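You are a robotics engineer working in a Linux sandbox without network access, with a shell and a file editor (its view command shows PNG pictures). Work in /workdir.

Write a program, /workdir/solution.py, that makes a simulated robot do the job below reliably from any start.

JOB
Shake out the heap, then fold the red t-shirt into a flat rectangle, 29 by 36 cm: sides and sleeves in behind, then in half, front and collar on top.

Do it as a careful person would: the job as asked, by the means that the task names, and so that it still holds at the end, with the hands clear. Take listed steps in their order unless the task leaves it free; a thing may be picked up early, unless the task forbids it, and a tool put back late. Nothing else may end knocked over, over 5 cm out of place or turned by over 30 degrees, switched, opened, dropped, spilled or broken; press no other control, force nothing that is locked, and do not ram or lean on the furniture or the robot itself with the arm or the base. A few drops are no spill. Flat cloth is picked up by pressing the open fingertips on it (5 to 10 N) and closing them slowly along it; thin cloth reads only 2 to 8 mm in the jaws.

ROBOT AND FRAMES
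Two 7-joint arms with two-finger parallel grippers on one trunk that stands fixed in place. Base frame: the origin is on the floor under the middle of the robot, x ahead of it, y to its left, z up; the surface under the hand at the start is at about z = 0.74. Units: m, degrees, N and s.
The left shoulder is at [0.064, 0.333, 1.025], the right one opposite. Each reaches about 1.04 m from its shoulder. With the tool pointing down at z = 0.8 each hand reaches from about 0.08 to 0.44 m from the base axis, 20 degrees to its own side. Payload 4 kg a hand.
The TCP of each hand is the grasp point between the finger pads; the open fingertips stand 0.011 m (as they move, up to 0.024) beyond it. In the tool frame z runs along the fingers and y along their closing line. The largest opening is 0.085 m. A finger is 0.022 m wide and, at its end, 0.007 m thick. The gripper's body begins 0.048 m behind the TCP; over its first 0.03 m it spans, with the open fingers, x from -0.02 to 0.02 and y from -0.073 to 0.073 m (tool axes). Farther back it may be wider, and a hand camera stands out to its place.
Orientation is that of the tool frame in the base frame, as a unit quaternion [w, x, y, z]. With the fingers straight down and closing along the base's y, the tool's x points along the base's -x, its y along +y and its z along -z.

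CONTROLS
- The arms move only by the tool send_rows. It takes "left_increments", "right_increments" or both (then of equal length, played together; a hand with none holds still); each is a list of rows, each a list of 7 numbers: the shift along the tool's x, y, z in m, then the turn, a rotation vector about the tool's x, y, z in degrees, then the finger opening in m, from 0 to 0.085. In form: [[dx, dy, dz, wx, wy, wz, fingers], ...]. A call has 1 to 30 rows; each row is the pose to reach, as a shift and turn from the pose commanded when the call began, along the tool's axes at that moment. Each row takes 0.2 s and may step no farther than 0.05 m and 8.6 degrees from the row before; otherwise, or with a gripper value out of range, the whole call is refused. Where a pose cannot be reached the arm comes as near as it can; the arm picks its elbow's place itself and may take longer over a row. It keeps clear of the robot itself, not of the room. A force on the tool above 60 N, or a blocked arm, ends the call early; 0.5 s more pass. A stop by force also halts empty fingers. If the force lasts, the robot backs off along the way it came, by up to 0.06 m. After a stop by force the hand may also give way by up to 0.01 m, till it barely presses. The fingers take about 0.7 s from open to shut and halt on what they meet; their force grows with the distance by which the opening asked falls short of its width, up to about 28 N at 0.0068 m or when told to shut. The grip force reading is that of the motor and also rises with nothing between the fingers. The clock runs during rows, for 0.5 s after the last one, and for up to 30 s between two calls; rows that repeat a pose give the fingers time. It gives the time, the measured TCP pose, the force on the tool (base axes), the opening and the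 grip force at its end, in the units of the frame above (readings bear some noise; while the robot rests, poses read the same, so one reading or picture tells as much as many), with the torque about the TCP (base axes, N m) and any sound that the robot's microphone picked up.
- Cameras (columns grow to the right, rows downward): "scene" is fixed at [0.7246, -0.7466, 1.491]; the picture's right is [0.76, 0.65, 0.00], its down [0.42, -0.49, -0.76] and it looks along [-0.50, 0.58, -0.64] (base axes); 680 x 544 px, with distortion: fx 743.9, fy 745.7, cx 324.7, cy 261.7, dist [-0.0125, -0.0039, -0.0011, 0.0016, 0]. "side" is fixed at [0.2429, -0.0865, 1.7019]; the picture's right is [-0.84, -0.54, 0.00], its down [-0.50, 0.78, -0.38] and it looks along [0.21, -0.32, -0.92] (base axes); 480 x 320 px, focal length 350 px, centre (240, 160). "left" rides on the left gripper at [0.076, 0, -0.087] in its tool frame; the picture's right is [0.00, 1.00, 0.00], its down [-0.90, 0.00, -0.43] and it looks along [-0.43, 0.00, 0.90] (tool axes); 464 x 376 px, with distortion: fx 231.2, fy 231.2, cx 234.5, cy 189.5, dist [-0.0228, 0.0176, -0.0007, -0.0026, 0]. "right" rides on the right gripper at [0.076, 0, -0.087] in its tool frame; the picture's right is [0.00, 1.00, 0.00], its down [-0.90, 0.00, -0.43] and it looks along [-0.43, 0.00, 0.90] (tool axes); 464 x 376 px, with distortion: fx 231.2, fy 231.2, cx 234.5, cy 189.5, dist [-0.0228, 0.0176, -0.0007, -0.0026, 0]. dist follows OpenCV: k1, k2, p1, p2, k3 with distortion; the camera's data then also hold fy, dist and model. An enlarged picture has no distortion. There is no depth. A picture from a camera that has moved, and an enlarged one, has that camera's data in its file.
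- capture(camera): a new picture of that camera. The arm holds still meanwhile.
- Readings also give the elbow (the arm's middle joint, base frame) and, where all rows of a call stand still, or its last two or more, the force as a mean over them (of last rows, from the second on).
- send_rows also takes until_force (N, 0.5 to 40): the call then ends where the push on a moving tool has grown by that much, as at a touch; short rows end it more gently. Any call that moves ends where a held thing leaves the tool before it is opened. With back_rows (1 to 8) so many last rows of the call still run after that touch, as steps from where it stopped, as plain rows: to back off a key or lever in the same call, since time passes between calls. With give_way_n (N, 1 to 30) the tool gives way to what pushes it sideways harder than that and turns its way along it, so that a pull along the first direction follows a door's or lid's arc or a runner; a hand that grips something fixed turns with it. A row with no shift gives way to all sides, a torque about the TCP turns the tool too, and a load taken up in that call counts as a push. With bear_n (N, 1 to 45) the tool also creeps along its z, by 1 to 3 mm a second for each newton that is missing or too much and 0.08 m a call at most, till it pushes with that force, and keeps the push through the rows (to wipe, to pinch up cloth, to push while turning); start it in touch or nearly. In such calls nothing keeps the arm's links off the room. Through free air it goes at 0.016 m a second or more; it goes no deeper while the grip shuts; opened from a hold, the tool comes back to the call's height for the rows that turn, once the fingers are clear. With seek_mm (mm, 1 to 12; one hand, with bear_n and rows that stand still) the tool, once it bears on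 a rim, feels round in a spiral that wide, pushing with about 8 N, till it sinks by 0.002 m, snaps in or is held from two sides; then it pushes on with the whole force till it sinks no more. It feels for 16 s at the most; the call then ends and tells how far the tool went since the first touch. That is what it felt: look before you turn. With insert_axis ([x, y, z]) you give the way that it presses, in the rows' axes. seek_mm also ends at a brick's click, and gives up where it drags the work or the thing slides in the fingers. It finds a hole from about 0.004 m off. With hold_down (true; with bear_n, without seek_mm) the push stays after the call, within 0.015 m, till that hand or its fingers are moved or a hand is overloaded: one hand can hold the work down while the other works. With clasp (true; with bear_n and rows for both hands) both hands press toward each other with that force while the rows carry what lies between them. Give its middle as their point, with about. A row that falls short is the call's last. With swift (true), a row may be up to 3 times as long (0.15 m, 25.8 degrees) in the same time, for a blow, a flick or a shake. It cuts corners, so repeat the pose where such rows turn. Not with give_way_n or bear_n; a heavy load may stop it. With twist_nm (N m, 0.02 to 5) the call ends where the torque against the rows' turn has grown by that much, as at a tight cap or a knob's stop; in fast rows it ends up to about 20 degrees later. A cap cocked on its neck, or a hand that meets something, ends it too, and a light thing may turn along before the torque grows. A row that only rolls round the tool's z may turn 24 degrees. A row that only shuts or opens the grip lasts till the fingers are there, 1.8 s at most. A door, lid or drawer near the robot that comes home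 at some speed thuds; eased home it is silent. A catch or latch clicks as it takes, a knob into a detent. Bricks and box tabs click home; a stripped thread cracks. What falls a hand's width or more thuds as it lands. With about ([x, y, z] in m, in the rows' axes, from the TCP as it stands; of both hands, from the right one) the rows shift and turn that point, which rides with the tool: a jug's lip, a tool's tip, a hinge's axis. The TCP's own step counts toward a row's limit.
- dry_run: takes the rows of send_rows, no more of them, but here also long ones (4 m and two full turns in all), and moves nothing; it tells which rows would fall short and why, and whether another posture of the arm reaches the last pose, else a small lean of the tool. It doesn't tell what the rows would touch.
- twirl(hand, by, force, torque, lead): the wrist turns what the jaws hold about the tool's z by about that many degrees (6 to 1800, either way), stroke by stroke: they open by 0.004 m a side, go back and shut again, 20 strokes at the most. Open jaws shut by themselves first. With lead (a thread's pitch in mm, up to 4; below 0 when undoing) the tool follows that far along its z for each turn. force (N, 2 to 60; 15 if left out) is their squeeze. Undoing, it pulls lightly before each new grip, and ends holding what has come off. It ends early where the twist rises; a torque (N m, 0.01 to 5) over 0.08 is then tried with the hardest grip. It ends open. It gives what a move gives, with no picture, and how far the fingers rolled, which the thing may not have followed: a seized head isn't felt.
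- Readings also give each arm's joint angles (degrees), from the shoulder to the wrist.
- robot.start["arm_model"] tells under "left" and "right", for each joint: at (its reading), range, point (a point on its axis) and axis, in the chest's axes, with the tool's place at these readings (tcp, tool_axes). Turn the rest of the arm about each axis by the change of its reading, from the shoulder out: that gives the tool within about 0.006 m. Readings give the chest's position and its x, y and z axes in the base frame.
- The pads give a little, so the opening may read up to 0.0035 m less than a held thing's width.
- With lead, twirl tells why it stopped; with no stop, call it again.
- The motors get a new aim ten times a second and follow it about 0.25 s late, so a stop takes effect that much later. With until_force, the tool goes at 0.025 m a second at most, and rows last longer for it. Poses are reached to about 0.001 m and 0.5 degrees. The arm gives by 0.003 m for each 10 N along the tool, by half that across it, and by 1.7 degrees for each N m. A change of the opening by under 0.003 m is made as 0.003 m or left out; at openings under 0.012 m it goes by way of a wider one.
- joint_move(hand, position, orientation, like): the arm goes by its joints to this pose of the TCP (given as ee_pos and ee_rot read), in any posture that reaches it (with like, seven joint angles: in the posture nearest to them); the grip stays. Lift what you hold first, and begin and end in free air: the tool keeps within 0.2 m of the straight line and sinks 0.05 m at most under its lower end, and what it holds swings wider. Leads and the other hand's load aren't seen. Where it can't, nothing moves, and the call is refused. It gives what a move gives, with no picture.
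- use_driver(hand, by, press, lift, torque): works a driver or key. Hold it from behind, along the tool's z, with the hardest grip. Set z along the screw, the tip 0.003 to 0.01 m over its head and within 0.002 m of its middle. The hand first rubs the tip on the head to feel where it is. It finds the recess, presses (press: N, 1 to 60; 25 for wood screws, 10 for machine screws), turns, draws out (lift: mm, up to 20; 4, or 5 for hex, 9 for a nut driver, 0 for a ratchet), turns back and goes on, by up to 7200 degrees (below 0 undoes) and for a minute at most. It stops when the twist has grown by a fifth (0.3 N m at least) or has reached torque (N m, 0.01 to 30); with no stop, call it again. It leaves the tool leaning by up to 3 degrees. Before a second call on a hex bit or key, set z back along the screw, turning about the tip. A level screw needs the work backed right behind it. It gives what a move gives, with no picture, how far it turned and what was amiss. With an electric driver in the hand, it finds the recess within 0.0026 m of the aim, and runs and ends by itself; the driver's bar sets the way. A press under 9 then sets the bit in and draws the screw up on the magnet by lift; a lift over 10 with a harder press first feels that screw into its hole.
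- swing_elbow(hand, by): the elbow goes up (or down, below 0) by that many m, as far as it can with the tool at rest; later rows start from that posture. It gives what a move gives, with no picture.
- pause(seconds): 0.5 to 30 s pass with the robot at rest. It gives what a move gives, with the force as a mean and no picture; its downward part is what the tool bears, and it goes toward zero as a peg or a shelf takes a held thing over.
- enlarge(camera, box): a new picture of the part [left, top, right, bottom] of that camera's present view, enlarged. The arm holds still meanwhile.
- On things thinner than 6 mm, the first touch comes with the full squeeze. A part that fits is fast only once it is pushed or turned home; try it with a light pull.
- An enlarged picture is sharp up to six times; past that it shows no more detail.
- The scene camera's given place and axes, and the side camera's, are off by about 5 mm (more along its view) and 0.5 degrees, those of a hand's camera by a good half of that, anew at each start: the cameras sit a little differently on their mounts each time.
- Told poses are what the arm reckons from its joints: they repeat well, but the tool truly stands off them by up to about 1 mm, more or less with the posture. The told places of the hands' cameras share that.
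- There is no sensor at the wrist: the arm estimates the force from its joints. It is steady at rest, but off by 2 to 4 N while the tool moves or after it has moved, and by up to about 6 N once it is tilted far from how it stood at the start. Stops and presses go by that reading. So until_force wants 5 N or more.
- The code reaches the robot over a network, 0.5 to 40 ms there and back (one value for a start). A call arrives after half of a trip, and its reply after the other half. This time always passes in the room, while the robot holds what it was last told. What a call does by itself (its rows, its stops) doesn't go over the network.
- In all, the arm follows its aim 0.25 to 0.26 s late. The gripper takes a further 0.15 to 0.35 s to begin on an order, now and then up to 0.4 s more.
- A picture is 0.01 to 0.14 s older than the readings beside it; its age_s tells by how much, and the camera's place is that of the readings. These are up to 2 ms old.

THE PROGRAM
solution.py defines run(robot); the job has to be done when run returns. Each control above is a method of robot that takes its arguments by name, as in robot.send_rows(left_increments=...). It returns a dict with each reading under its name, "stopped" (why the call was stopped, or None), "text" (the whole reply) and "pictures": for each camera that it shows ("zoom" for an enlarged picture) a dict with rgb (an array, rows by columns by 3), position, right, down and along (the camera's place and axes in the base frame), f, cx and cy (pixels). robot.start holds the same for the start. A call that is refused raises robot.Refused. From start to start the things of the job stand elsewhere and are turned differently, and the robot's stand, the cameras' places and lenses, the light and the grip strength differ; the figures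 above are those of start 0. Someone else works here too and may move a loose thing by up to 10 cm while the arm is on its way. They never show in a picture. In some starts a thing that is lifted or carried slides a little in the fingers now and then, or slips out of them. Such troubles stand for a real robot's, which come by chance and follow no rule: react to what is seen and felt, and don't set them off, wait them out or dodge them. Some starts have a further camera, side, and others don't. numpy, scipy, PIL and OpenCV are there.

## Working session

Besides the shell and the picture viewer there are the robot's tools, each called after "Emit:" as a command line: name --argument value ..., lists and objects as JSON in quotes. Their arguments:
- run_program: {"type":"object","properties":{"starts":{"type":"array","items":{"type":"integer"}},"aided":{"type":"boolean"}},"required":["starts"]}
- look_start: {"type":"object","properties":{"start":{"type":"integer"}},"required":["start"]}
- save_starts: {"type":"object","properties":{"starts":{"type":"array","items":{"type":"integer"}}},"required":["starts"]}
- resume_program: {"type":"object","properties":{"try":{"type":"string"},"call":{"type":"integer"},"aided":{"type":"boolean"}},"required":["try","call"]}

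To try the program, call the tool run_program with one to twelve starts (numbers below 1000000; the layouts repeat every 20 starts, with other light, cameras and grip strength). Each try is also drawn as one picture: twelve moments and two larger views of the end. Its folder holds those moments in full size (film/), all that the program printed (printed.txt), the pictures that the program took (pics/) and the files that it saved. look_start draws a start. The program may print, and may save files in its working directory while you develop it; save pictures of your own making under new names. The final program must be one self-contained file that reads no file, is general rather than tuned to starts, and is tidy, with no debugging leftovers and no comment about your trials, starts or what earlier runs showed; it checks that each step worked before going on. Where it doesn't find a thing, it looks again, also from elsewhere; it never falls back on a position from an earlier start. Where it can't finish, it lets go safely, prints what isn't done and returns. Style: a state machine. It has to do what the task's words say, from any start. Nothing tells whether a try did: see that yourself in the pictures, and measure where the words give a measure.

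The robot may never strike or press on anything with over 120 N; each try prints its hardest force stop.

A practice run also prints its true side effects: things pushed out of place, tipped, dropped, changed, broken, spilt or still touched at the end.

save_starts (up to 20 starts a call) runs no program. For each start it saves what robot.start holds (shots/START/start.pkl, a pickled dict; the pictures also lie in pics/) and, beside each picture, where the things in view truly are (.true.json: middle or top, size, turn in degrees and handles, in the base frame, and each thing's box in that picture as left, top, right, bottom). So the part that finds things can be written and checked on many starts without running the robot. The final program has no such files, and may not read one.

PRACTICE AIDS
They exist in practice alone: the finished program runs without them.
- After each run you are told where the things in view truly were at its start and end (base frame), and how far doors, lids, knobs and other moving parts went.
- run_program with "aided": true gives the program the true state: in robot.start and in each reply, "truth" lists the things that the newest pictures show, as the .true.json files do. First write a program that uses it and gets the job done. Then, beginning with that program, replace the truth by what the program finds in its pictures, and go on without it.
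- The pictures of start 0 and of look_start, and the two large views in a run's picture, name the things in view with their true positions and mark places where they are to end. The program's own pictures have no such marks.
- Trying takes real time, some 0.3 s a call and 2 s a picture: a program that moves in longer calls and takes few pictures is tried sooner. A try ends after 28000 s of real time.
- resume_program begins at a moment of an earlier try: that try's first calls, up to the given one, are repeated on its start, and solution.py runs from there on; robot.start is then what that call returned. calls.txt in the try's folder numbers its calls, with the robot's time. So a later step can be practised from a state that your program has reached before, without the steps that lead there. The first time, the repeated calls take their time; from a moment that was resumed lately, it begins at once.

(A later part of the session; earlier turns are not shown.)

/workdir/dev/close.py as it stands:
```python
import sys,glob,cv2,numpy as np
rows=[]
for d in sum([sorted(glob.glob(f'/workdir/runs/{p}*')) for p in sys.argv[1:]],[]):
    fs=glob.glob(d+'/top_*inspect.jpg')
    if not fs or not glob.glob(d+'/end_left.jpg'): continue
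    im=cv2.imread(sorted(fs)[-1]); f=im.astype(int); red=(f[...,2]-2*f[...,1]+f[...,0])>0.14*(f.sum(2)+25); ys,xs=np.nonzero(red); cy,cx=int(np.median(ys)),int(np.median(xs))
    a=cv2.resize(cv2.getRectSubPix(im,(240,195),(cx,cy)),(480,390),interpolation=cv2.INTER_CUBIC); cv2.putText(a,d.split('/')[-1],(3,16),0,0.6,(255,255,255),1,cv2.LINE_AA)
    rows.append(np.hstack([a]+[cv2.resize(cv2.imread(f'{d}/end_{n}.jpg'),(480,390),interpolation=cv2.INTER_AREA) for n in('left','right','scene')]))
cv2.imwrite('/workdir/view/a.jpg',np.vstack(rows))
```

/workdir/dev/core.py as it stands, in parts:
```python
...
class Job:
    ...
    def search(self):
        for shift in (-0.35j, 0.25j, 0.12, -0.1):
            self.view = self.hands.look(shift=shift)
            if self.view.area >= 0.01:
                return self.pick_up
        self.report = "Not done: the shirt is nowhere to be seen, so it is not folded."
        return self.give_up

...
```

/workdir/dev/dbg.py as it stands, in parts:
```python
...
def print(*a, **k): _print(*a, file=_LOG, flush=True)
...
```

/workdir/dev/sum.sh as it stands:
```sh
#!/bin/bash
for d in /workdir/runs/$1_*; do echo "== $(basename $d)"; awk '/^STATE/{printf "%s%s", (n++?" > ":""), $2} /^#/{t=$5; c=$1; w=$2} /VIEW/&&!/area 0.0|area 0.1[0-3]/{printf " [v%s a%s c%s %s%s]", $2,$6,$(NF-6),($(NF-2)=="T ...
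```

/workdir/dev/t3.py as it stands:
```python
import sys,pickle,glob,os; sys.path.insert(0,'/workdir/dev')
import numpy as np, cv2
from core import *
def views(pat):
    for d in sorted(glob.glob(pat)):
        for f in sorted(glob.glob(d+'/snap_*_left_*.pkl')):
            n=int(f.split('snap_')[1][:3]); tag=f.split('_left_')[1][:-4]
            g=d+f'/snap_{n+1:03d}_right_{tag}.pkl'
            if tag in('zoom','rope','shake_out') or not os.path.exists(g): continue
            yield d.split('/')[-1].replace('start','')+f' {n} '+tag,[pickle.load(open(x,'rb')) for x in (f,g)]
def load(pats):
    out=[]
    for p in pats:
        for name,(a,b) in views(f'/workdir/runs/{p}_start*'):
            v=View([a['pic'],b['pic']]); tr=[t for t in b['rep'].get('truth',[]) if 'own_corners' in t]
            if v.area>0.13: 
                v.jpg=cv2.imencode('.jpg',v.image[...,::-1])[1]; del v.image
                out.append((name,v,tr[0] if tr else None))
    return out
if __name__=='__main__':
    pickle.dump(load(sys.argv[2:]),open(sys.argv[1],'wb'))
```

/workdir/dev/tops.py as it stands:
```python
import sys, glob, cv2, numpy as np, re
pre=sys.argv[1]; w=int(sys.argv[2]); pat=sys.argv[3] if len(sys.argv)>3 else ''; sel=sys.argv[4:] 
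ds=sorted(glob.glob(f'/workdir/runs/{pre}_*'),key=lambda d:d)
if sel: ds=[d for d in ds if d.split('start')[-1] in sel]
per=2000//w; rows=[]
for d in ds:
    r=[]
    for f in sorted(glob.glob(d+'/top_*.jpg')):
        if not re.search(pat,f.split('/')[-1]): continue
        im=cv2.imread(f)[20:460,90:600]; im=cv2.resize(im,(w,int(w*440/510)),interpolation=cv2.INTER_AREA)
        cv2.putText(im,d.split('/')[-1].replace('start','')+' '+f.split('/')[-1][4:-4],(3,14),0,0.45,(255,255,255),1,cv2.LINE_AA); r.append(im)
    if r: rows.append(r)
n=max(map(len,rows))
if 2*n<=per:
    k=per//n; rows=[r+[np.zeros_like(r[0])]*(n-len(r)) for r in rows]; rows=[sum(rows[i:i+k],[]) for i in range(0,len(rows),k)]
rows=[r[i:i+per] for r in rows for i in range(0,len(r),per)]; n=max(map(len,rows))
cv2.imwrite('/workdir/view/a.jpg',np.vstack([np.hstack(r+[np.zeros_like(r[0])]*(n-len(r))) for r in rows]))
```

Emit:
run_program --starts '[32,33,34,37,38,39,40,41,42,43,44,45]' --aided true

```text
start 32: the program ran to its end; ended at 271 s after 102 calls; force stops 0; side effects: none; picture: runs/016_start32/film.png
truly, at the start (base frame, m): red work t-shirt middle [0.445, -0.15, 0.782], its own corners (two of the hem, then the upper outer ends) [[0.333, -0.159, 0.743], [0.462, -0.127, 0.741], [0.352, -0.273, 0.741], [0.373, -0.088, 0.741]], the middle of its top edge [0.571, -0.181, 0.743], 13% lying open
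truly, at the end (base frame, m): red work t-shirt middle [0.618, -0.212, 0.752], its own corners (two of the hem, then the upper outer ends) [[0.667, -0.314, 0.744], [0.538, -0.289, 0.751], [0.653, -0.271, 0.744], [0.553, -0.296, 0.761]], the middle of its top edge [0.614, -0.42, 0.742], 31% lying open

start 33: the program ran to its end; ended at 302 s after 118 calls; force stops 0; side effects: none; picture: runs/016_start33/film.png
truly, at the start (base frame, m): red work t-shirt middle [0.445, -0.15, 0.782], its own corners (two of the hem, then the upper outer ends) [[0.333, -0.159, 0.743], [0.462, -0.127, 0.741], [0.352, -0.273, 0.741], [0.373, -0.088, 0.741]], the middle of its top edge [0.571, -0.181, 0.743], 13% lying open
truly, at the end (base frame, m): red work t-shirt middle [0.605, 0.195, 0.752], its own corners (two of the hem, then the upper outer ends) [[0.548, 0.307, 0.75], [0.645, 0.308, 0.747], [0.545, 0.275, 0.767], [0.613, 0.211, 0.745]], the middle of its top edge [0.611, 0.375, 0.742], 28% lying open

start 34: the program ran to its end; ended at 289 s after 114 calls; force stops 0; side effects: none; picture: runs/016_start34/film.png
truly, at the start (base frame, m): red work t-shirt middle [0.445, -0.15, 0.782], its own corners (two of the hem, then the upper outer ends) [[0.333, -0.159, 0.743], [0.462, -0.127, 0.741], [0.352, -0.273, 0.741], [0.373, -0.088, 0.741]], the middle of its top edge [0.571, -0.181, 0.743], 13% lying open
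truly, at the end (base frame, m): red work t-shirt middle [0.602, -0.181, 0.751], its own corners (two of the hem, then the upper outer ends) [[0.692, -0.32, 0.744], [0.556, -0.29, 0.746], [0.621, -0.217, 0.745], [0.546, -0.236, 0.753]], the middle of its top edge [0.605, -0.367, 0.742], 31% lying open

start 37: the program ran to its end; ended at 282 s after 108 calls; force stops 0; side effects: work shirt is still touched; picture: runs/016_start37/film.png
truly, at the start (base frame, m): red work t-shirt middle [0.465, -0.189, 0.782], its own corners (two of the hem, then the upper outer ends) [[0.577, -0.18, 0.743], [0.448, -0.212, 0.741], [0.558, -0.066, 0.741], [0.537, -0.252, 0.741]], the middle of its top edge [0.34, -0.158, 0.743], 13% lying open
truly, at the end (base frame, m): red work t-shirt middle [0.493, -0.241, 0.756], its own corners (two of the hem, then the upper outer ends) [[0.499, 0.112, 0.741], [0.509, -0.251, 0.742], [0.467, -0.585, 0.77], [0.412, 0.029, 0.741]], the middle of its top edge [0.468, -0.309, 0.742], 32% lying open

start 38: the program ran to its end; ended at 277 s after 103 calls; force stops 0; side effects: none; picture: runs/016_start38/film.png
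truly, at the start (base frame, m): red work t-shirt middle [0.465, -0.189, 0.782], its own corners (two of the hem, then the upper outer ends) [[0.577, -0.18, 0.743], [0.448, -0.212, 0.741], [0.558, -0.066, 0.741], [0.537, -0.252, 0.741]], the middle of its top edge [0.34, -0.158, 0.743], 13% lying open
truly, at the end (base frame, m): red work t-shirt middle [0.655, -0.081, 0.746], its own corners (two of the hem, then the upper outer ends) [[0.844, 0.276, 0.744], [0.442, 0.224, 0.742], [0.347, -0.267, 0.741], [0.703, -0.25, 0.753]], the middle of its top edge [0.694, -0.269, 0.742], 76% lying open

start 39: the program ran to its end; ended at 272 s after 102 calls; force stops 0; side effects: none; picture: runs/016_start39/film.png
truly, at the start (base frame, m): red work t-shirt middle [0.456, -0.173, 0.79], its own corners (two of the hem, then the upper outer ends) [[0.547, -0.215, 0.742], [0.515, -0.195, 0.742], [0.55, -0.086, 0.76], [0.538, -0.129, 0.743]], the middle of its top edge [0.399, -0.175, 0.829], 12% lying open
truly, at the end (base frame, m): red work t-shirt middle [0.68, -0.079, 0.749], its own corners (two of the hem, then the upper outer ends) [[0.753, 0.347, 0.742], [0.46, 0.033, 0.745], [0.747, -0.41, 0.747], [0.471, -0.028, 0.747]], the middle of its top edge [0.696, -0.334, 0.755], 44% lying open

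start 40: the program ran to its end; ended at 276 s after 109 calls; force stops 0; side effects: none; picture: runs/016_start40/film.png
truly, at the start (base frame, m): red work t-shirt middle [0.445, -0.25, 0.782], its own corners (two of the hem, then the upper outer ends) [[0.333, -0.259, 0.743], [0.462, -0.227, 0.741], [0.352, -0.374, 0.741], [0.373, -0.188, 0.741]], the middle of its top edge [0.57, -0.281, 0.743], 13% lying open
truly, at the end (base frame, m): red work t-shirt middle [0.61, -0.072, 0.745], its own corners (two of the hem, then the upper outer ends) [[0.464, -0.009, 0.758], [0.763, 0.337, 0.743], [0.317, 0.09, 0.741], [0.743, -0.391, 0.756]], the middle of its top edge [0.446, -0.269, 0.742], 63% lying open

start 41: the program ran to its end; ended at 297 s after 117 calls; force stops 0; side effects: none; picture: runs/016_start41/film.png
truly, at the start (base frame, m): red work t-shirt middle [0.454, -0.166, 0.79], its own corners (two of the hem, then the upper outer ends) [[0.363, -0.124, 0.742], [0.395, -0.145, 0.742], [0.36, -0.253, 0.76], [0.372, -0.211, 0.743]], the middle of its top edge [0.511, -0.164, 0.829], 11% lying open
truly, at the end (base frame, m): red work t-shirt middle [0.683, -0.072, 0.751], its own corners (two of the hem, then the upper outer ends) [[0.753, 0.223, 0.747], [0.584, 0.276, 0.742], [0.368, -0.202, 0.748], [0.822, -0.125, 0.772]], the middle of its top edge [0.67, -0.236, 0.742], 58% lying open

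start 42: the program ran to its end; ended at 297 s after 117 calls; force stops 0; side effects: none; picture: runs/016_start42/film.png
truly, at the start (base frame, m): red work t-shirt middle [0.445, -0.15, 0.782], its own corners (two of the hem, then the upper outer ends) [[0.333, -0.159, 0.743], [0.462, -0.127, 0.741], [0.352, -0.273, 0.741], [0.373, -0.088, 0.741]], the middle of its top edge [0.571, -0.181, 0.743], 13% lying open
truly, at the end (base frame, m): red work t-shirt middle [0.604, -0.208, 0.752], its own corners (two of the hem, then the upper outer ends) [[0.665, -0.33, 0.747], [0.527, -0.314, 0.75], [0.619, -0.249, 0.745], [0.556, -0.282, 0.757]], the middle of its top edge [0.59, -0.401, 0.742], 30% lying open

start 43: the program ran to its end; ended at 253 s after 98 calls; force stops 0; side effects: none; picture: runs/016_start43/film.png
truly, at the start (base frame, m): red work t-shirt middle [0.454, -0.166, 0.79], its own corners (two of the hem, then the upper outer ends) [[0.363, -0.124, 0.742], [0.395, -0.145, 0.742], [0.36, -0.253, 0.76], [0.372, -0.211, 0.743]], the middle of its top edge [0.511, -0.164, 0.829], 11% lying open
truly, at the end (base frame, m): red work t-shirt middle [0.603, -0.191, 0.751], its own corners (two of the hem, then the upper outer ends) [[0.668, -0.324, 0.75], [0.581, -0.305, 0.748], [0.651, -0.264, 0.745], [0.549, -0.245, 0.754]], the middle of its top edge [0.614, -0.373, 0.742], 30% lying open

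start 44: the program ran to its end; ended at 247 s after 96 calls; force stops 0; side effects: none; picture: runs/016_start44/film.png
truly, at the start (base frame, m): red work t-shirt middle [0.465, -0.189, 0.782], its own corners (two of the hem, then the upper outer ends) [[0.577, -0.18, 0.743], [0.448, -0.212, 0.741], [0.558, -0.066, 0.741], [0.537, -0.252, 0.741]], the middle of its top edge [0.34, -0.158, 0.743], 13% lying open
truly, at the end (base frame, m): red work t-shirt middle [0.606, 0.207, 0.752], its own corners (two of the hem, then the upper outer ends) [[0.559, 0.314, 0.749], [0.644, 0.309, 0.747], [0.583, 0.303, 0.766], [0.619, 0.235, 0.745]], the middle of its top edge [0.602, 0.391, 0.742], 31% lying open

start 45: the program ran to its end; ended at 296 s after 107 calls; force stops 0; side effects: none; picture: runs/016_start45/film.png
truly, at the start (base frame, m): red work t-shirt middle [0.456, -0.173, 0.79], its own corners (two of the hem, then the upper outer ends) [[0.547, -0.215, 0.742], [0.515, -0.195, 0.742], [0.55, -0.086, 0.76], [0.538, -0.129, 0.743]], the middle of its top edge [0.399, -0.175, 0.829], 12% lying open
truly, at the end (base frame, m): red work t-shirt middle [0.638, 0.031, 0.744], its own corners (two of the hem, then the upper outer ends) [[0.411, -0.328, 0.742], [0.843, -0.33, 0.758], [0.718, 0.222, 0.749], [0.312, 0.205, 0.741]], the middle of its top edge [0.666, 0.333, 0.742], 88% lying open
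```

```bash
cd /workdir; bash dev/sum.sh 016; for d in runs/016_*; do echo $d $(grep -E "STRIP" $d/log.txt | tail -2 | tr '\n' ' '); grep VIEW $d/log.txt | tail -1; tail -3 $d/log.txt | grep -E "Not done|The shirt"; done; python dev/close.py 016
```

```text
== 016_start32
begin > sv > pick_up > rope > rope > tips !SLIP(#22 shake_and_lay/se5 (left) > recover > rope > tips !short(#35 shake_and_lay/se17) !short(#36 shake_and_lay/se10) > sv [v5 a0.207 c0.24 ] > shoulders > side [v6 a0.288 c0.71 F] > sv [v7 a0.320 c0.81 FH] > fold_first_side > fold_second_side [v8 a0.267 c0.64 H] > fold_in_half [v9 a0.180 c1.16 ] > inspect t270.4
== 016_start33
begin > sv > pick_up > rope > rope !SLIP(#17 shake/se6 (right) > recover > sv > pick_up > rope > rope > tips > sv [v6 a0.232 c0.28 F] > shoulders > side [v7 a0.284 c0.87 ] > sv [v8 a0.284 c0.64 FH] > fold_first_side > fold_second_side [v9 a0.256 c0.79 H] > fold_in_half [v10 a0.175 c1.17 ] > fold_in_half [v11 a0.175 c1.19 ] > inspect t302.1
== 016_start34
begin > sv > pick_up > rope > rope > tips > sv [v4 a0.218 c0.71 ] > shoulders > side [v5 a0.277 c0.94 F] > sv [v6 a0.263 c0.78 FH] > turn_over > sv [v7 a0.273 c0.41 H] > turn_over > sv [v8 a0.280 c0.38 FH] > fold_first_side > fold_second_side [v9 a0.259 c0.53 H] > fold_in_half [v10 a0.185 c1.20 ] > inspect t288.9
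== 016_start37
begin > sv > pick_up > rope > rope > rope > rope > tips > sv [v6 a0.184 c1.18 ] > hem > sv [v7 a0.195 c0.99 ] > shoulders > side [v8 a0.166 c0.64 ] > sv [v9 a0.166 c0.63 ] > shoulders > side [v10 a0.142 c1.13 ] > sv [v11 a0.142 c1.13 ] > pick_up > rope > rope t281.6
== 016_start38
begin > sv > pick_up > rope > rope > rope > tips > sv [v5 a0.179 c1.26 ] > hem > sv [v6 a0.205 c1.16 F] > pick_up > rope > rope > tips > sv [v9 a0.210 c0.88 F] > shoulders > side [v10 a0.283 c1.00 ] t277.5
== 016_start39
begin > sv > pick_up > rope > rope > rope > tips > sv [v5 a0.189 c1.12 ] > hem > pick_up > rope > rope > tips > sv [v8 a0.166 c0.84 ] > shoulders > side > sv > pick_up > rope > tips t272.2
== 016_start40
begin > sv > pick_up > rope > rope !SLIP(#17 shake/se6 (right) > recover > sv > pick_up > rope > tips > sv [v5 a0.217 c0.29 F] > shoulders > side [v6 a0.283 c1.08 ] > sv [v7 a0.264 c0.83 FH] > turn_over !short(#74 shake_and_lay/se18) !short(#75 shake_and_lay/se12) !short(#76 shake_and_lay/se11) > sv [v8 a0.260 c1.10 ] > pick_up > rope > tips > sv [v10 a0.215 c0.30 F] t275.2
== 016_start41
begin > sv > pick_up > rope > rope > tips > sv [v4 a0.159 c0.60 ] > shoulders > sv [v5 a0.157 c0.49 ] > shoulders > side [v6 a0.240 c1.13 F] > sv [v7 a0.280 c0.85 F] > shoulders > side [v8 a0.222 c1.15 ] > sv [v9 a0.210 c0.87 F] > shoulders > side [v10 a0.225 c0.99 ] !short(#106 pinch/se12) !short(#109 shake_and_lay/se7) t297.5
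== 016_start42
begin > sv > pick_up > rope > rope > tips > sv [v4 a0.217 c0.35 ] > shoulders > side [v5 a0.264 c1.06 ] > sv [v6 a0.277 c0.55 FH] > turn_over > sv [v7 a0.298 c0.38 H] > turn_over > sv [v8 a0.290 c0.40 FH] > fold_first_side > fold_second_side [v9 a0.257 c0.45 H] > fold_in_half [v10 a0.176 c1.16 ] > inspect t297.0
== 016_start43
begin > sv > pick_up > rope > rope > rope > tips > sv [v5 a0.186 c0.67 ] > shoulders > side [v6 a0.271 c1.24 FH] > sv [v7 a0.294 c0.41 FH] > fold_first_side > fold_second_side [v8 a0.270 c0.56 H] > fold_in_half [v9 a0.183 c1.16 ] > inspect t252.5
== 016_start44
begin > sv > pick_up > rope > rope > tips > sv [v4 a0.214 c0.41 F] > shoulders > side [v5 a0.262 c1.00 ] > sv [v6 a0.295 c0.81 FH] > fold_first_side > fold_second_side [v7 a0.265 c0.72 H] > fold_in_half [v8 a0.178 c1.08 ] > inspect t246.5
== 016_start45
begin > sv > pick_up > rope > rope > rope > rope > tips > sv [v6 a0.192 c1.22 ] > hem > sv [v7 a0.285 c0.85 ] > shoulders > side [v8 a0.231 c1.20 ] > sv [v9 a0.276 c0.41 FH] > turn_over > sv [v10 a0.296 c0.48 H] > turn_over t295.6
runs/016_start32 STRIP wav 1.3 len 0.698 widths [0.431 0.494 0.458 0.372 0.379 0.381 0.383 0.385 0.385] STRIP wav 1.6 len 0.692 widths [0.27 0.267 0.269 0.266 0.272 0.272 0.27 0.269 0.264]
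   VIEW 10 call 97 area 0.103 rect [0.289 0.389] fill 0.92 collar 1.32 up -169 face True hem False
Not done: the shirt could not be spread and folded.
runs/016_start33 STRIP wav 1.7 len 0.669 widths [0.273 0.268 0.267 0.268 0.268 0.267 0.266 0.265 0.262] STRIP wav 0.8 len 0.670 widths [0.272 0.269 0.267 0.267 0.267 0.266 0.265 0.264 0.26 ]
   VIEW 12 call 113 area 0.093 rect [0.281 0.354] fill 0.93 collar 1.33 up 14 face True hem False
The shirt is shaken out and folded to 28.1 by 35.4 cm.
runs/016_start34 STRIP wav 1.7 len 0.691 widths [0.451 0.486 0.451 0.373 0.374 0.376 0.377 0.379 0.38 ] STRIP wav 1.8 len 0.688 widths [0.271 0.274 0.276 0.279 0.287 0.289 0.289 0.289 0.286]
   VIEW 11 call 109 area 0.101 rect [0.301 0.365] fill 0.92 collar 1.35 up 11 face True hem False
The shirt is shaken out and folded to 30.1 by 36.5 cm.
runs/016_start37
   VIEW 13 call 106 area 0.111 rect [0.211 0.749] fill 0.70 collar 0.81 up -166 face False hem False
Not done: the shirt could not be spread and folded.
runs/016_start38
   VIEW 10 call 93 area 0.283 rect [0.603 0.61 ] fill 0.77 collar 1.00 up -48 face False hem False
Not done: the shirt could not be spread and folded.
runs/016_start39
   VIEW 11 call 91 area 0.092 rect [0.199 0.732] fill 0.63 collar 1.00 up 29 face False hem False
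Not done: the shirt could not be spread and folded.
runs/016_start40
   VIEW 10 call 104 area 0.215 rect [0.456 0.749] fill 0.63 collar 0.30 up -141 face True hem False
Not done: the shirt could not be spread and folded.
runs/016_start41
   VIEW 10 call 105 area 0.225 rect [0.559 0.573] fill 0.70 collar 0.99 up -50 face False hem False
Not done: the shirt could not be spread and folded.
runs/016_start42 STRIP wav 0.9 len 0.674 widths [0.416 0.489 0.46 0.409 0.378 0.382 0.381 0.38 0.378] STRIP wav 1.5 len 0.667 widths [0.27 0.27 0.268 0.267 0.268 0.274 0.274 0.275 0.272]
   VIEW 11 call 112 area 0.100 rect [0.3   0.365] fill 0.91 collar 1.22 up -110 face True hem False
The shirt is shaken out and folded to 30.0 by 36.5 cm.
runs/016_start43 STRIP wav 1.0 len 0.694 widths [0.455 0.493 0.457 0.382 0.387 0.39 0.392 0.395 0.397] STRIP wav 1.1 len 0.686 widths [0.273 0.275 0.275 0.276 0.28 0.278 0.276 0.275 0.273]
   VIEW 10 call 93 area 0.096 rect [0.284 0.365] fill 0.93 collar 1.30 up -10 face True hem False
The shirt is shaken out and folded to 28.4 by 36.5 cm.
runs/016_start44 STRIP wav 1.1 len 0.675 widths [0.428 0.491 0.469 0.392 0.387 0.386 0.385 0.386 0.386] STRIP wav 2.0 len 0.667 widths [0.277 0.273 0.274 0.274 0.271 0.273 0.271 0.268 0.268]
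   VIEW 9 call 91 area 0.099 rect [0.29  0.362] fill 0.95 collar 1.36 up 10 face True hem False
The shirt is shaken out and folded to 29.0 by 36.2 cm.
runs/016_start45
   VIEW 10 call 98 area 0.296 rect [0.56  0.687] fill 0.77 collar 0.48 up 87 face False hem True
Not done: the shirt could not be spread and folded.
```

View /workdir/view/a.jpg

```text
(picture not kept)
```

```bash
cd /workdir; python dev/tops.py 016 280 'survey|side' 37 38 39 40 41 45
```

```text
(no output)
```

View /workdir/view/a.jpg

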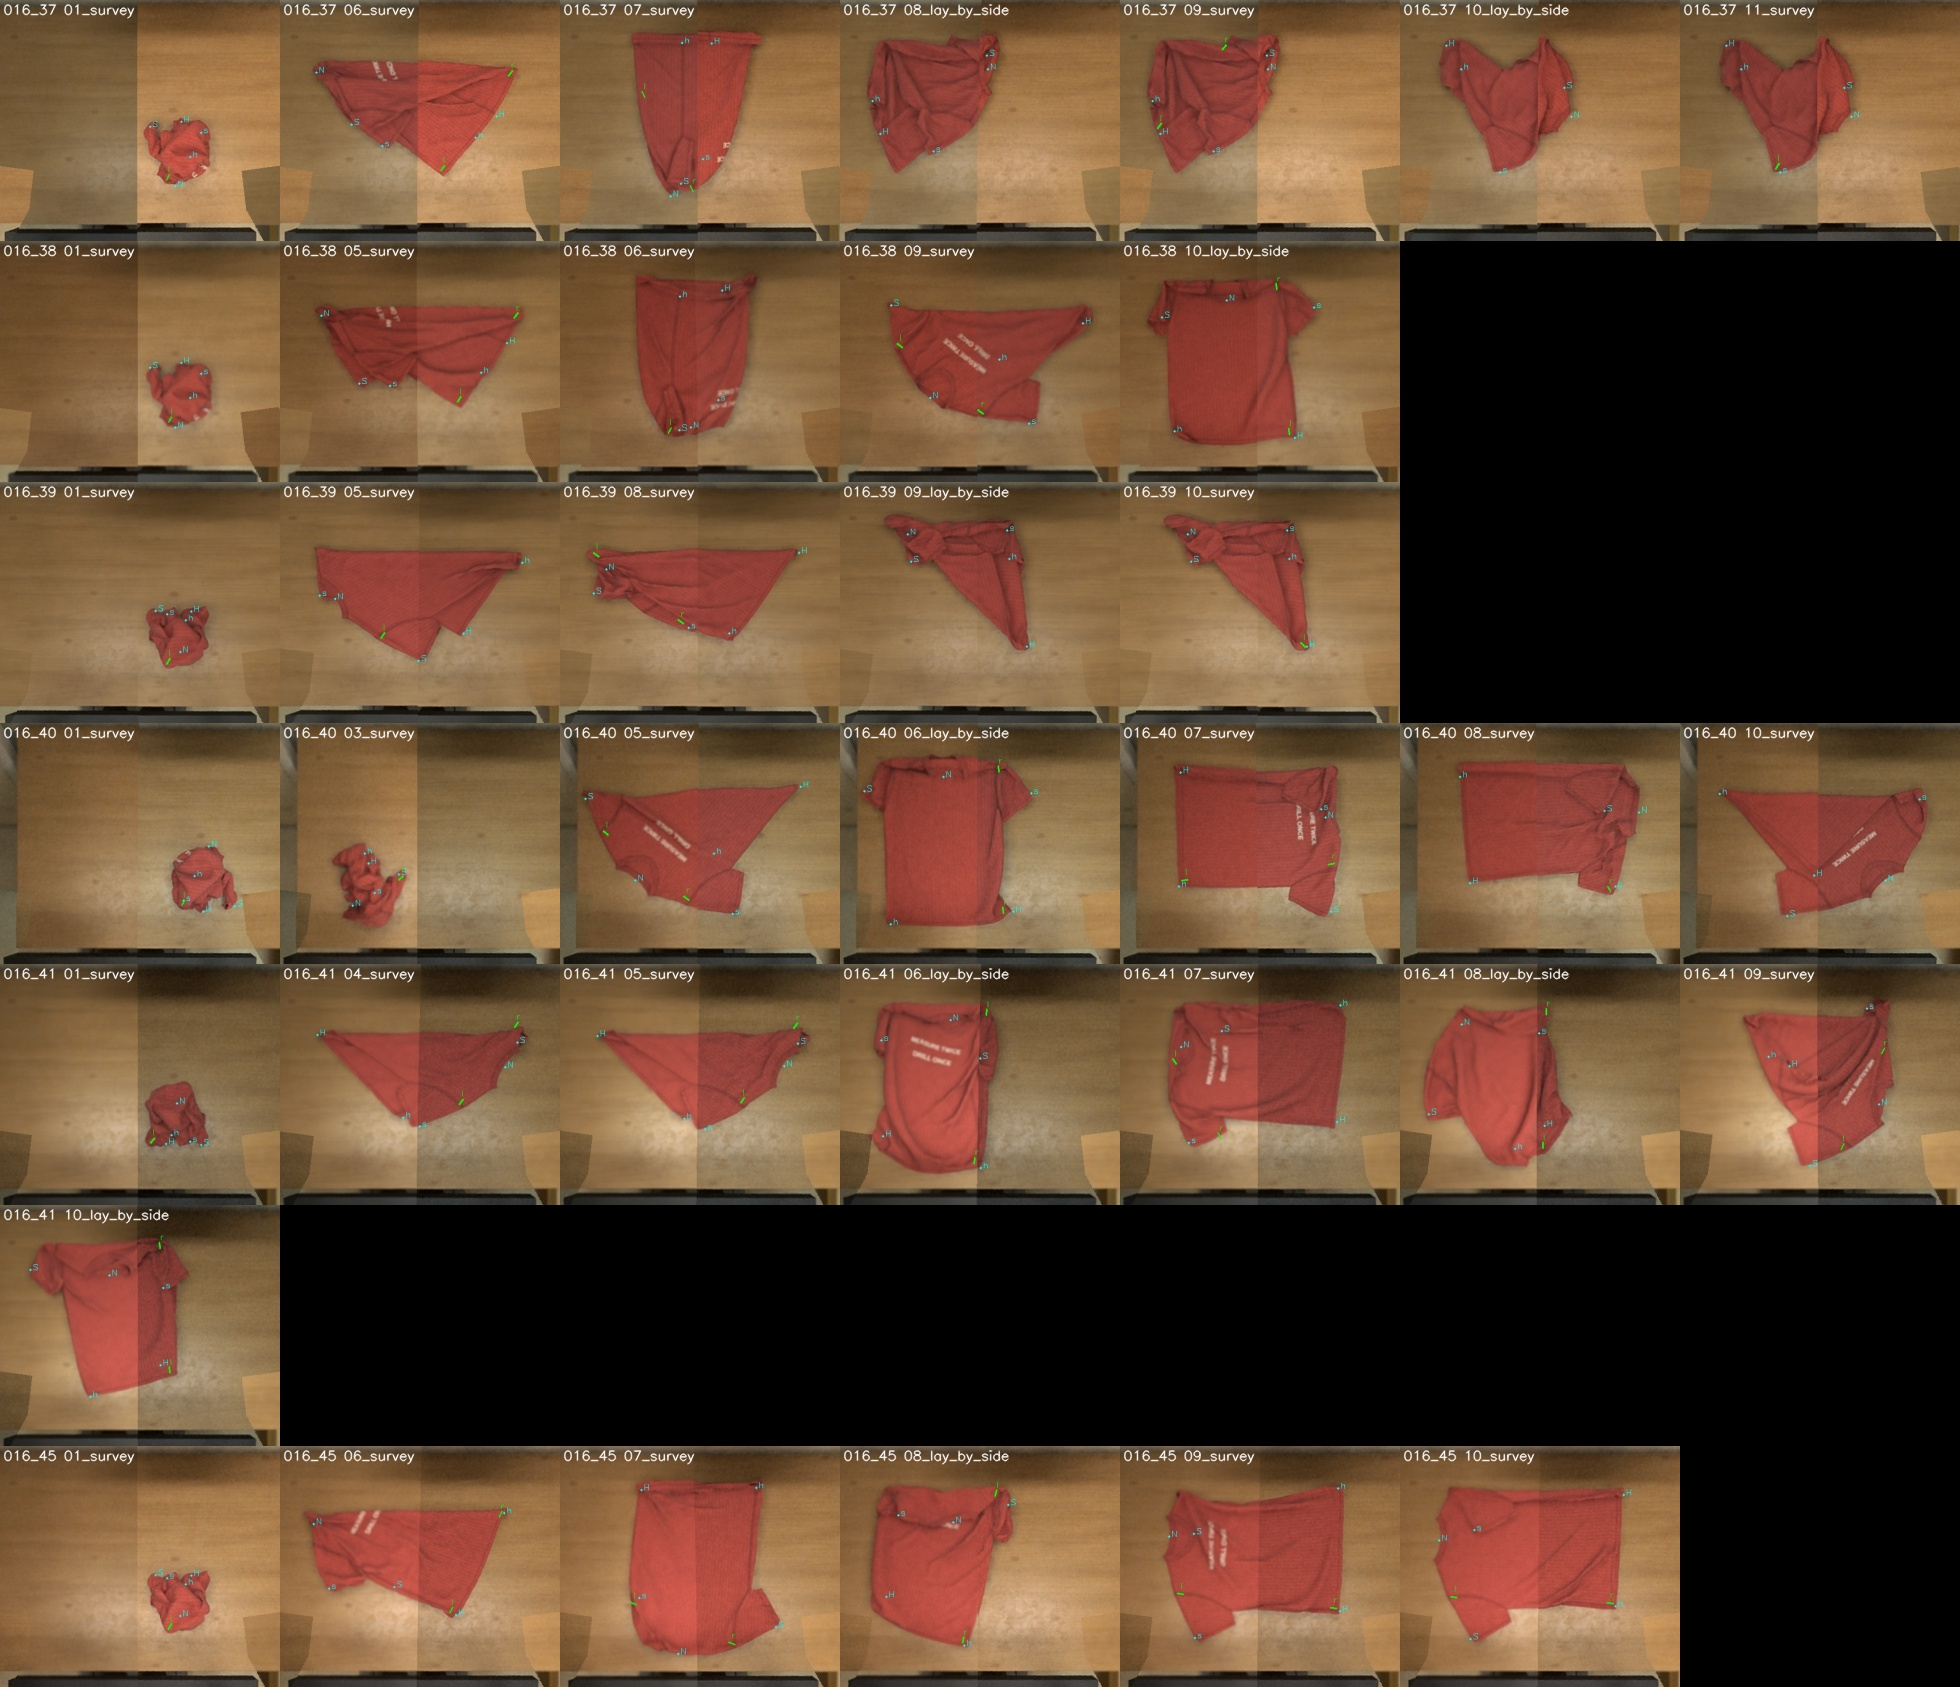

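```bash
cd /workdir; ls runs | sed 's/_start.*//' | uniq -c | tr '\n' ' '; nproc; time python dev/t3.py /tmp/v_all.pkl 008 009 010 011 012 013 014 015 016; python - <<'E'
import pickle,sys; sys.path.insert(0,'dev')
from core import *
V=pickle.load(open('/tmp/v_all.pkl','rb')); print(len(V), sum(t is not None for _,_,t in V))
import collections; print(collections.Counter(n.split()[-1] for n,_,_ in V))
print([ (n.split()[0], round(v.area,3), t['lies_open']) for n,v,t in V if t and v.area>0.275 and 'survey' in n])
E
awk '/^STATE lay_by_tips/,/VIEW/' runs/016_start44/log.txt | cut -c1-230
```

```text
      1 002       2 003       1 004      12 005       6 006       1 007       6 008       1 009       6 010       2 011       6 012       1 013       6 014       8 015      12 016 2
253 190
Counter({'survey': 160, 'lay_by_side': 49, 'fold_second_side': 23, 'fold_in_half': 21})
[('008_0', 0.28, 0.81), ('008_1', 0.299, 0.85), ('008_2', 0.288, 0.83), ('008_3', 0.308, 0.88), ('010_6', 0.31, 0.88), ('010_7', 0.285, 0.83), ('010_7', 0.297, 0.86), ('010_8', 0.288, 0.84), ('012_13', 0.283, 0.81), ('012_13', 0.28, 0.79), ('012_14', 0.285, 0.81), ('012_17', 0.309, 0.88), ('012_18', 0.278, 0.79), ('014_20', 0.32, 0.91), ('014_21', 0.302, 0.87), ('014_22', 0.306, 0.88), ('014_23', 0.304, 0.88), ('014_25', 0.301, 0.87), ('016_32', 0.32, 0.89), ('016_33', 0.284, 0.83), ('016_34', 0.28, 0.81), ('016_41', 0.28, 0.81), ('016_42', 0.277, 0.81), ('016_42', 0.298, 0.87), ('016_42', 0.29, 0.85), ('016_43', 0.294, 0.86), ('016_44', 0.295, 0.86), ('016_45', 0.285, 0.83), ('016_45', 0.276, 0.81), ('016_45', 0.296, 0.86)]
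STATE lay_by_tips
#22 shake_and_lay/se5 1.9s r27 t67.3 |l [0.499 0.327 0.998] F[0,-2,-1] o4.4 q[-25,18,-34,99,13,58,78] |r [ 0.502 -0.367  0.999] F[2,2,-1] o3.6 q[47,53,107,100,-58,93,-29]
#23 shake_and_lay/sw0 3.1s r24 t70.4 |r [ 0.502 -0.366  1.   ] F[1,1,0] o3.6 q[25,17,40,100,-14,59,-71]
#24 shake_and_lay/se4 1.7s r20 t72.1 |l [0.47  0.328 1.34 ] F[-2,0,-1] o4.4 q[-31,-24,-14,97,-25,49,111] |r [ 0.47  -0.366  1.34 ] F[2,4,-1] o3.6 q[27,-25,18,98,18,47,-101]
#25 shake_and_lay/se2 2.6s r19 t74.7 |l [0.471 0.366 1.339] F[-1,-3,0] o4.4 q[-27,-22,-5,97,-27,50,118] |r [ 0.47  -0.404  1.339] F[2,8,-1] o3.6 q[30,-27,26,97,16,47,-94]
   STOP stopped in row 2 (left hand): the force on the tool changed by as much as was asked; the commanded pose now li
#26 shake_and_lay/se1 0.7s r5 t75.4 |l [0.47  0.356 1.341] F[-1,-1,0] o4.4 q[-28,-23,-8,97,-25,49,115] |r [ 0.469 -0.398  1.341] F[2,6,1] o3.6 q[29,-26,24,97,16,47,-96]
#27 shake/se6 2.7s r28 t78.1 |l [0.47  0.356 1.34 ] F[-1,-1,-2] o4.4 q[-21,-22,-5,97,-20,48,110] |r [ 0.47  -0.397  1.34 ] F[2,5,-1] o3.6 q[39,-28,27,97,26,50,-104]
#28 shake_and_lay/se17 8.0s r69 t86.1 |l [0.754 0.357 0.783] F[0,-2,1] o4.4 q[-5,69,-10,38,10,74,89] |r [ 0.753 -0.396  0.782] F[1,2,1] o3.6 q[9,74,58,40,-56,83,-66]
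#29 release/se1 1.1s r10 t87.2 |l [0.754 0.358 0.782] F[0,-1,0] o35.2 q[-5,69,-10,38,10,74,89] |r [ 0.752 -0.396  0.782] F[1,0,1] o35.6 q[9,75,58,39,-56,83,-66]
#30 release/se4 1.3s r5 t88.5 |l [0.754 0.357 0.843] F[-1,-1,0] o35.2 q[-5,66,-10,32,9,82,89] |r [ 0.752 -0.398  0.842] F[2,1,1] o35.6 q[7,71,58,34,-53,90,-69]
STATE survey
#31 withdraw/se10 3.8s r3 t92.3 |l [0.359 0.14  1.38 ] F[0,0,0] o84.8 q[16,-2,-30,52,17,105,-30] |r [ 0.36  -0.179  1.379] F[2,3,0] o85.2 q[137,16,138,57,-15,104,0]
#32 withdraw/jo0 8.0s r7 t100.3 |r [ 0.36 -0.18  1.38] F[1,2,0] o85.2 q[8,-6,-24,55,10,103,-20]
   TRUTH [[0.771, -0.443, 0.749], [0.494, -0.128, 0.756], [0.76, 0.355, 0.77], [0.321, -0.162, 0.741]] neck [0.469, 0.183, 0.742] open 0.64 top 0.77
   VIEW 4 call 34 area 0.214 rect [0.46  0.801] fill 0.58 collar 0.41 up 138 face True hem False
real	0m32.127s
user	0m29.081s
sys	0m5.362s
```

```bash
cd /workdir; cat > dev/t6.py <<'E'
import re,glob,numpy as np,ast
for d in sorted(glob.glob('/workdir/runs/01[0-6]_*')):
    try: L=open(d+'/log.txt').read().split('\n')
    except: continue
    rope=[]
    for i,l in enumerate(L):
        if l.startswith('STATE pick_up'): rope=[]
        if l.startswith('STATE shake_out'):
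            for m in L[i+1:]:
                if m.startswith('STATE'): break
                if 'VIEW' in m: rope.append(re.search(r'rect \[\s*\S+\s+([\d.]+)',m).group(1))
        if l.startswith('STATE lay_by_tips'):
            span=None; stop=False
            for m in L[i+1:]:
                if m.startswith('STATE') and 'survey' not in m: print(d[-11:],rope,'abort');break
                if 'shake/se' in m and '|r' in m:
                    p=[np.array(x.split(),float) for x in re.findall(r'\|[lr] \[([^\]]*)\]',m)]; span=np.linalg.norm(p[0]-p[1])
                if 'STOP' in m: stop=True
                if 'VIEW' in m:
                    print(d[-11:],rope,f'span {span:.3f}','taut' if stop else '    ',re.search(r'area \S+',m).group(0),re.search(r'collar \S+',m).group(0)); break
E
python dev/t6.py
```

```text
Traceback (most recent call last):
  File "/workdir/dev/t6.py", line 20, in <module>
    print(d[-11:],rope,f'span {span:.3f}','taut' if stop else '    ',re.search(r'area \S+',m).group(0),re.search(r'collar \S+',m).group(0)); break
                              ^^^^^^^^^^
TypeError: unsupported format string passed to NoneType.__format__
```

```bash
cd /workdir; sed -i "s/span=None/span=0/; s/01\[0-6\]/01[2-6]/" dev/t6.py; python dev/t6.py
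```

```text
012_start12 ['0.497', '0.757'] span 0.767 taut area 0.209 collar 0.66
012_start12 ['0.75'] span 0.752 taut area 0.201 collar 0.87
012_start12 ['0.761'] span 0.808 taut area 0.210 collar 0.74
012_start13 ['0.487', '0.752'] span 0.764 taut area 0.216 collar 0.24
012_start13 ['0.751'] span 0.766 taut area 0.211 collar 0.71
012_start13 ['0.733', '0.763'] span 0.756 taut area 0.224 collar 0.40
012_start14 ['0.436', '0.761'] span 0.770 taut area 0.105 collar 1.19
012_start14 ['0.771'] span 0.830      area 0.186 collar 0.47
012_start16 ['0.474', '0.747'] span 0.774 taut area 0.220 collar 1.12
012_start16 ['0.664', '0.768'] span 0.822 taut area 0.203 collar 0.37
012_start16 ['0.782'] span 0.832      area 0.207 collar 0.28
012_start17 ['0.415', '0.546', '0.7'] span 0.758 taut area 0.178 collar 0.83
012_start18 ['0.497', '0.721'] span 0.780 taut area 0.185 collar 1.17
012_start18 ['0.716', '0.751'] span 0.779 taut area 0.195 collar 0.29
012_start18 ['0.79'] span 0.813 taut area 0.212 collar 0.40
014_start20 ['0.459', '0.777'] span 0.811 taut area 0.221 collar 0.30
014_start20 ['0.705', '0.758'] span 0.767 taut area 0.216 collar 1.22
014_start21 ['0.618', '0.775'] span 0.769 taut area 0.194 collar 0.53
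014_start22 ['0.461', '0.762'] span 0.803 taut area 0.198 collar 0.33
014_start23 ['0.588', '0.745'] span 0.766 taut area 0.153 collar 0.71
014_start24 ['0.442', '0.684', '0.767'] abort
014_start24 ['0.442', '0.684', '0.767', '0.748'] span 0.779 taut area 0.213 collar 0.35
014_start25 ['0.577', '0.756'] span 0.739 taut area 0.141 collar 1.12
014_start25 ['0.681', '0.731'] span 0.740 taut area 0.201 collar 0.53
015_start26 ['0.409', '0.735'] span 0.788 taut area 0.212 collar 0.78
015_start27 ['0.466', '0.768'] span 0.776 taut area 0.215 collar 0.18
015_start27 ['0.466', '0.768', '0.755'] span 0.818 taut area 0.209 collar 0.87
015_start27 ['0.455', '0.638', '0.762'] span 0.766 taut area 0.211 collar 0.31
015_start28 ['0.483', '0.754'] span 0.832      area 0.209 collar 0.52
015_start28 ['0.483', '0.754', '0.76'] span 0.803 taut area 0.210 collar 0.39
015_start29 ['0.442', '0.766'] abort
015_start29 ['0.442', '0.766', '0.768'] span 0.777 taut area 0.207 collar 0.54
015_start29 ['0.755'] span 0.790 taut area 0.209 collar 0.57
015_start30 ['0.647', '0.68', '0.644', '0.787'] span 0.819 taut area 0.215 collar 0.34
015_start30 ['0.501', '0.734'] span 0.699 taut area 0.216 collar 0.33
015_start31 ['0.725', '0.686', '0.73'] span 0.771 taut area 0.150 collar 0.96
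015_start31 ['0.644', '0.738'] span 0.728 taut area 0.162 collar 1.25
015_start31 ['0.688', '0.751'] span 0.792 taut area 0.174 collar 0.50
015_start31 ['0.739'] span 0.777 taut area 0.182 collar 0.57
015_start35 ['0.572', '0.715'] span 0.797 taut area 0.139 collar 1.17
015_start35 ['0.556', '0.683', '0.732'] span 0.759 taut area 0.156 collar 1.30
015_start35 ['0.697', '0.763'] span 0.756 taut area 0.181 collar 1.34
015_start35 ['0.709', '0.748'] span 0.747 taut area 0.131 collar 1.25
015_start35 ['0.739', '0.694', '0.701'] span 0.791 taut area 0.141 collar 1.10
015_start36 ['0.482', '0.694'] span 0.772 taut area 0.196 collar 0.23
016_start32 ['0.421', '0.756'] abort
016_start32 ['0.421', '0.756', '0.759'] span 0.788      area 0.207 collar 0.24
016_start33 ['0.738', '0.768'] span 0.789      area 0.232 collar 0.28
016_start34 ['0.431', '0.765'] span 0.789      area 0.218 collar 0.71
016_start37 ['0.727', '0.697', '0.624', '0.731'] span 0.727 taut area 0.184 collar 1.18
016_start38 ['0.683', '0.649', '0.722'] span 0.749 taut area 0.179 collar 1.26
016_start38 ['0.672', '0.743'] span 0.756 taut area 0.210 collar 0.88
016_start39 ['0.55', '0.637', '0.711'] span 0.730 taut area 0.189 collar 1.12
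016_start39 ['0.734', '0.769'] span 0.756 taut area 0.166 collar 0.84
016_start40 ['0.734'] span 0.787      area 0.217 collar 0.29
016_start40 ['0.765'] span 0.735 taut area 0.215 collar 0.30
016_start41 ['0.607', '0.716'] span 0.752 taut area 0.159 collar 0.60
016_start42 ['0.459', '0.778'] span 0.790      area 0.217 collar 0.35
016_start43 ['0.553', '0.714', '0.746'] span 0.788      area 0.186 collar 0.67
016_start44 ['0.649', '0.763'] span 0.753 taut area 0.214 collar 0.41
016_start45 ['0.553', '0.658', '0.664', '0.743'] span 0.787      area 0.192 collar 1.22
```

```bash
cd /workdir; python dev/tops.py 015 330 '' 35 31
```

```text
(no output)
```

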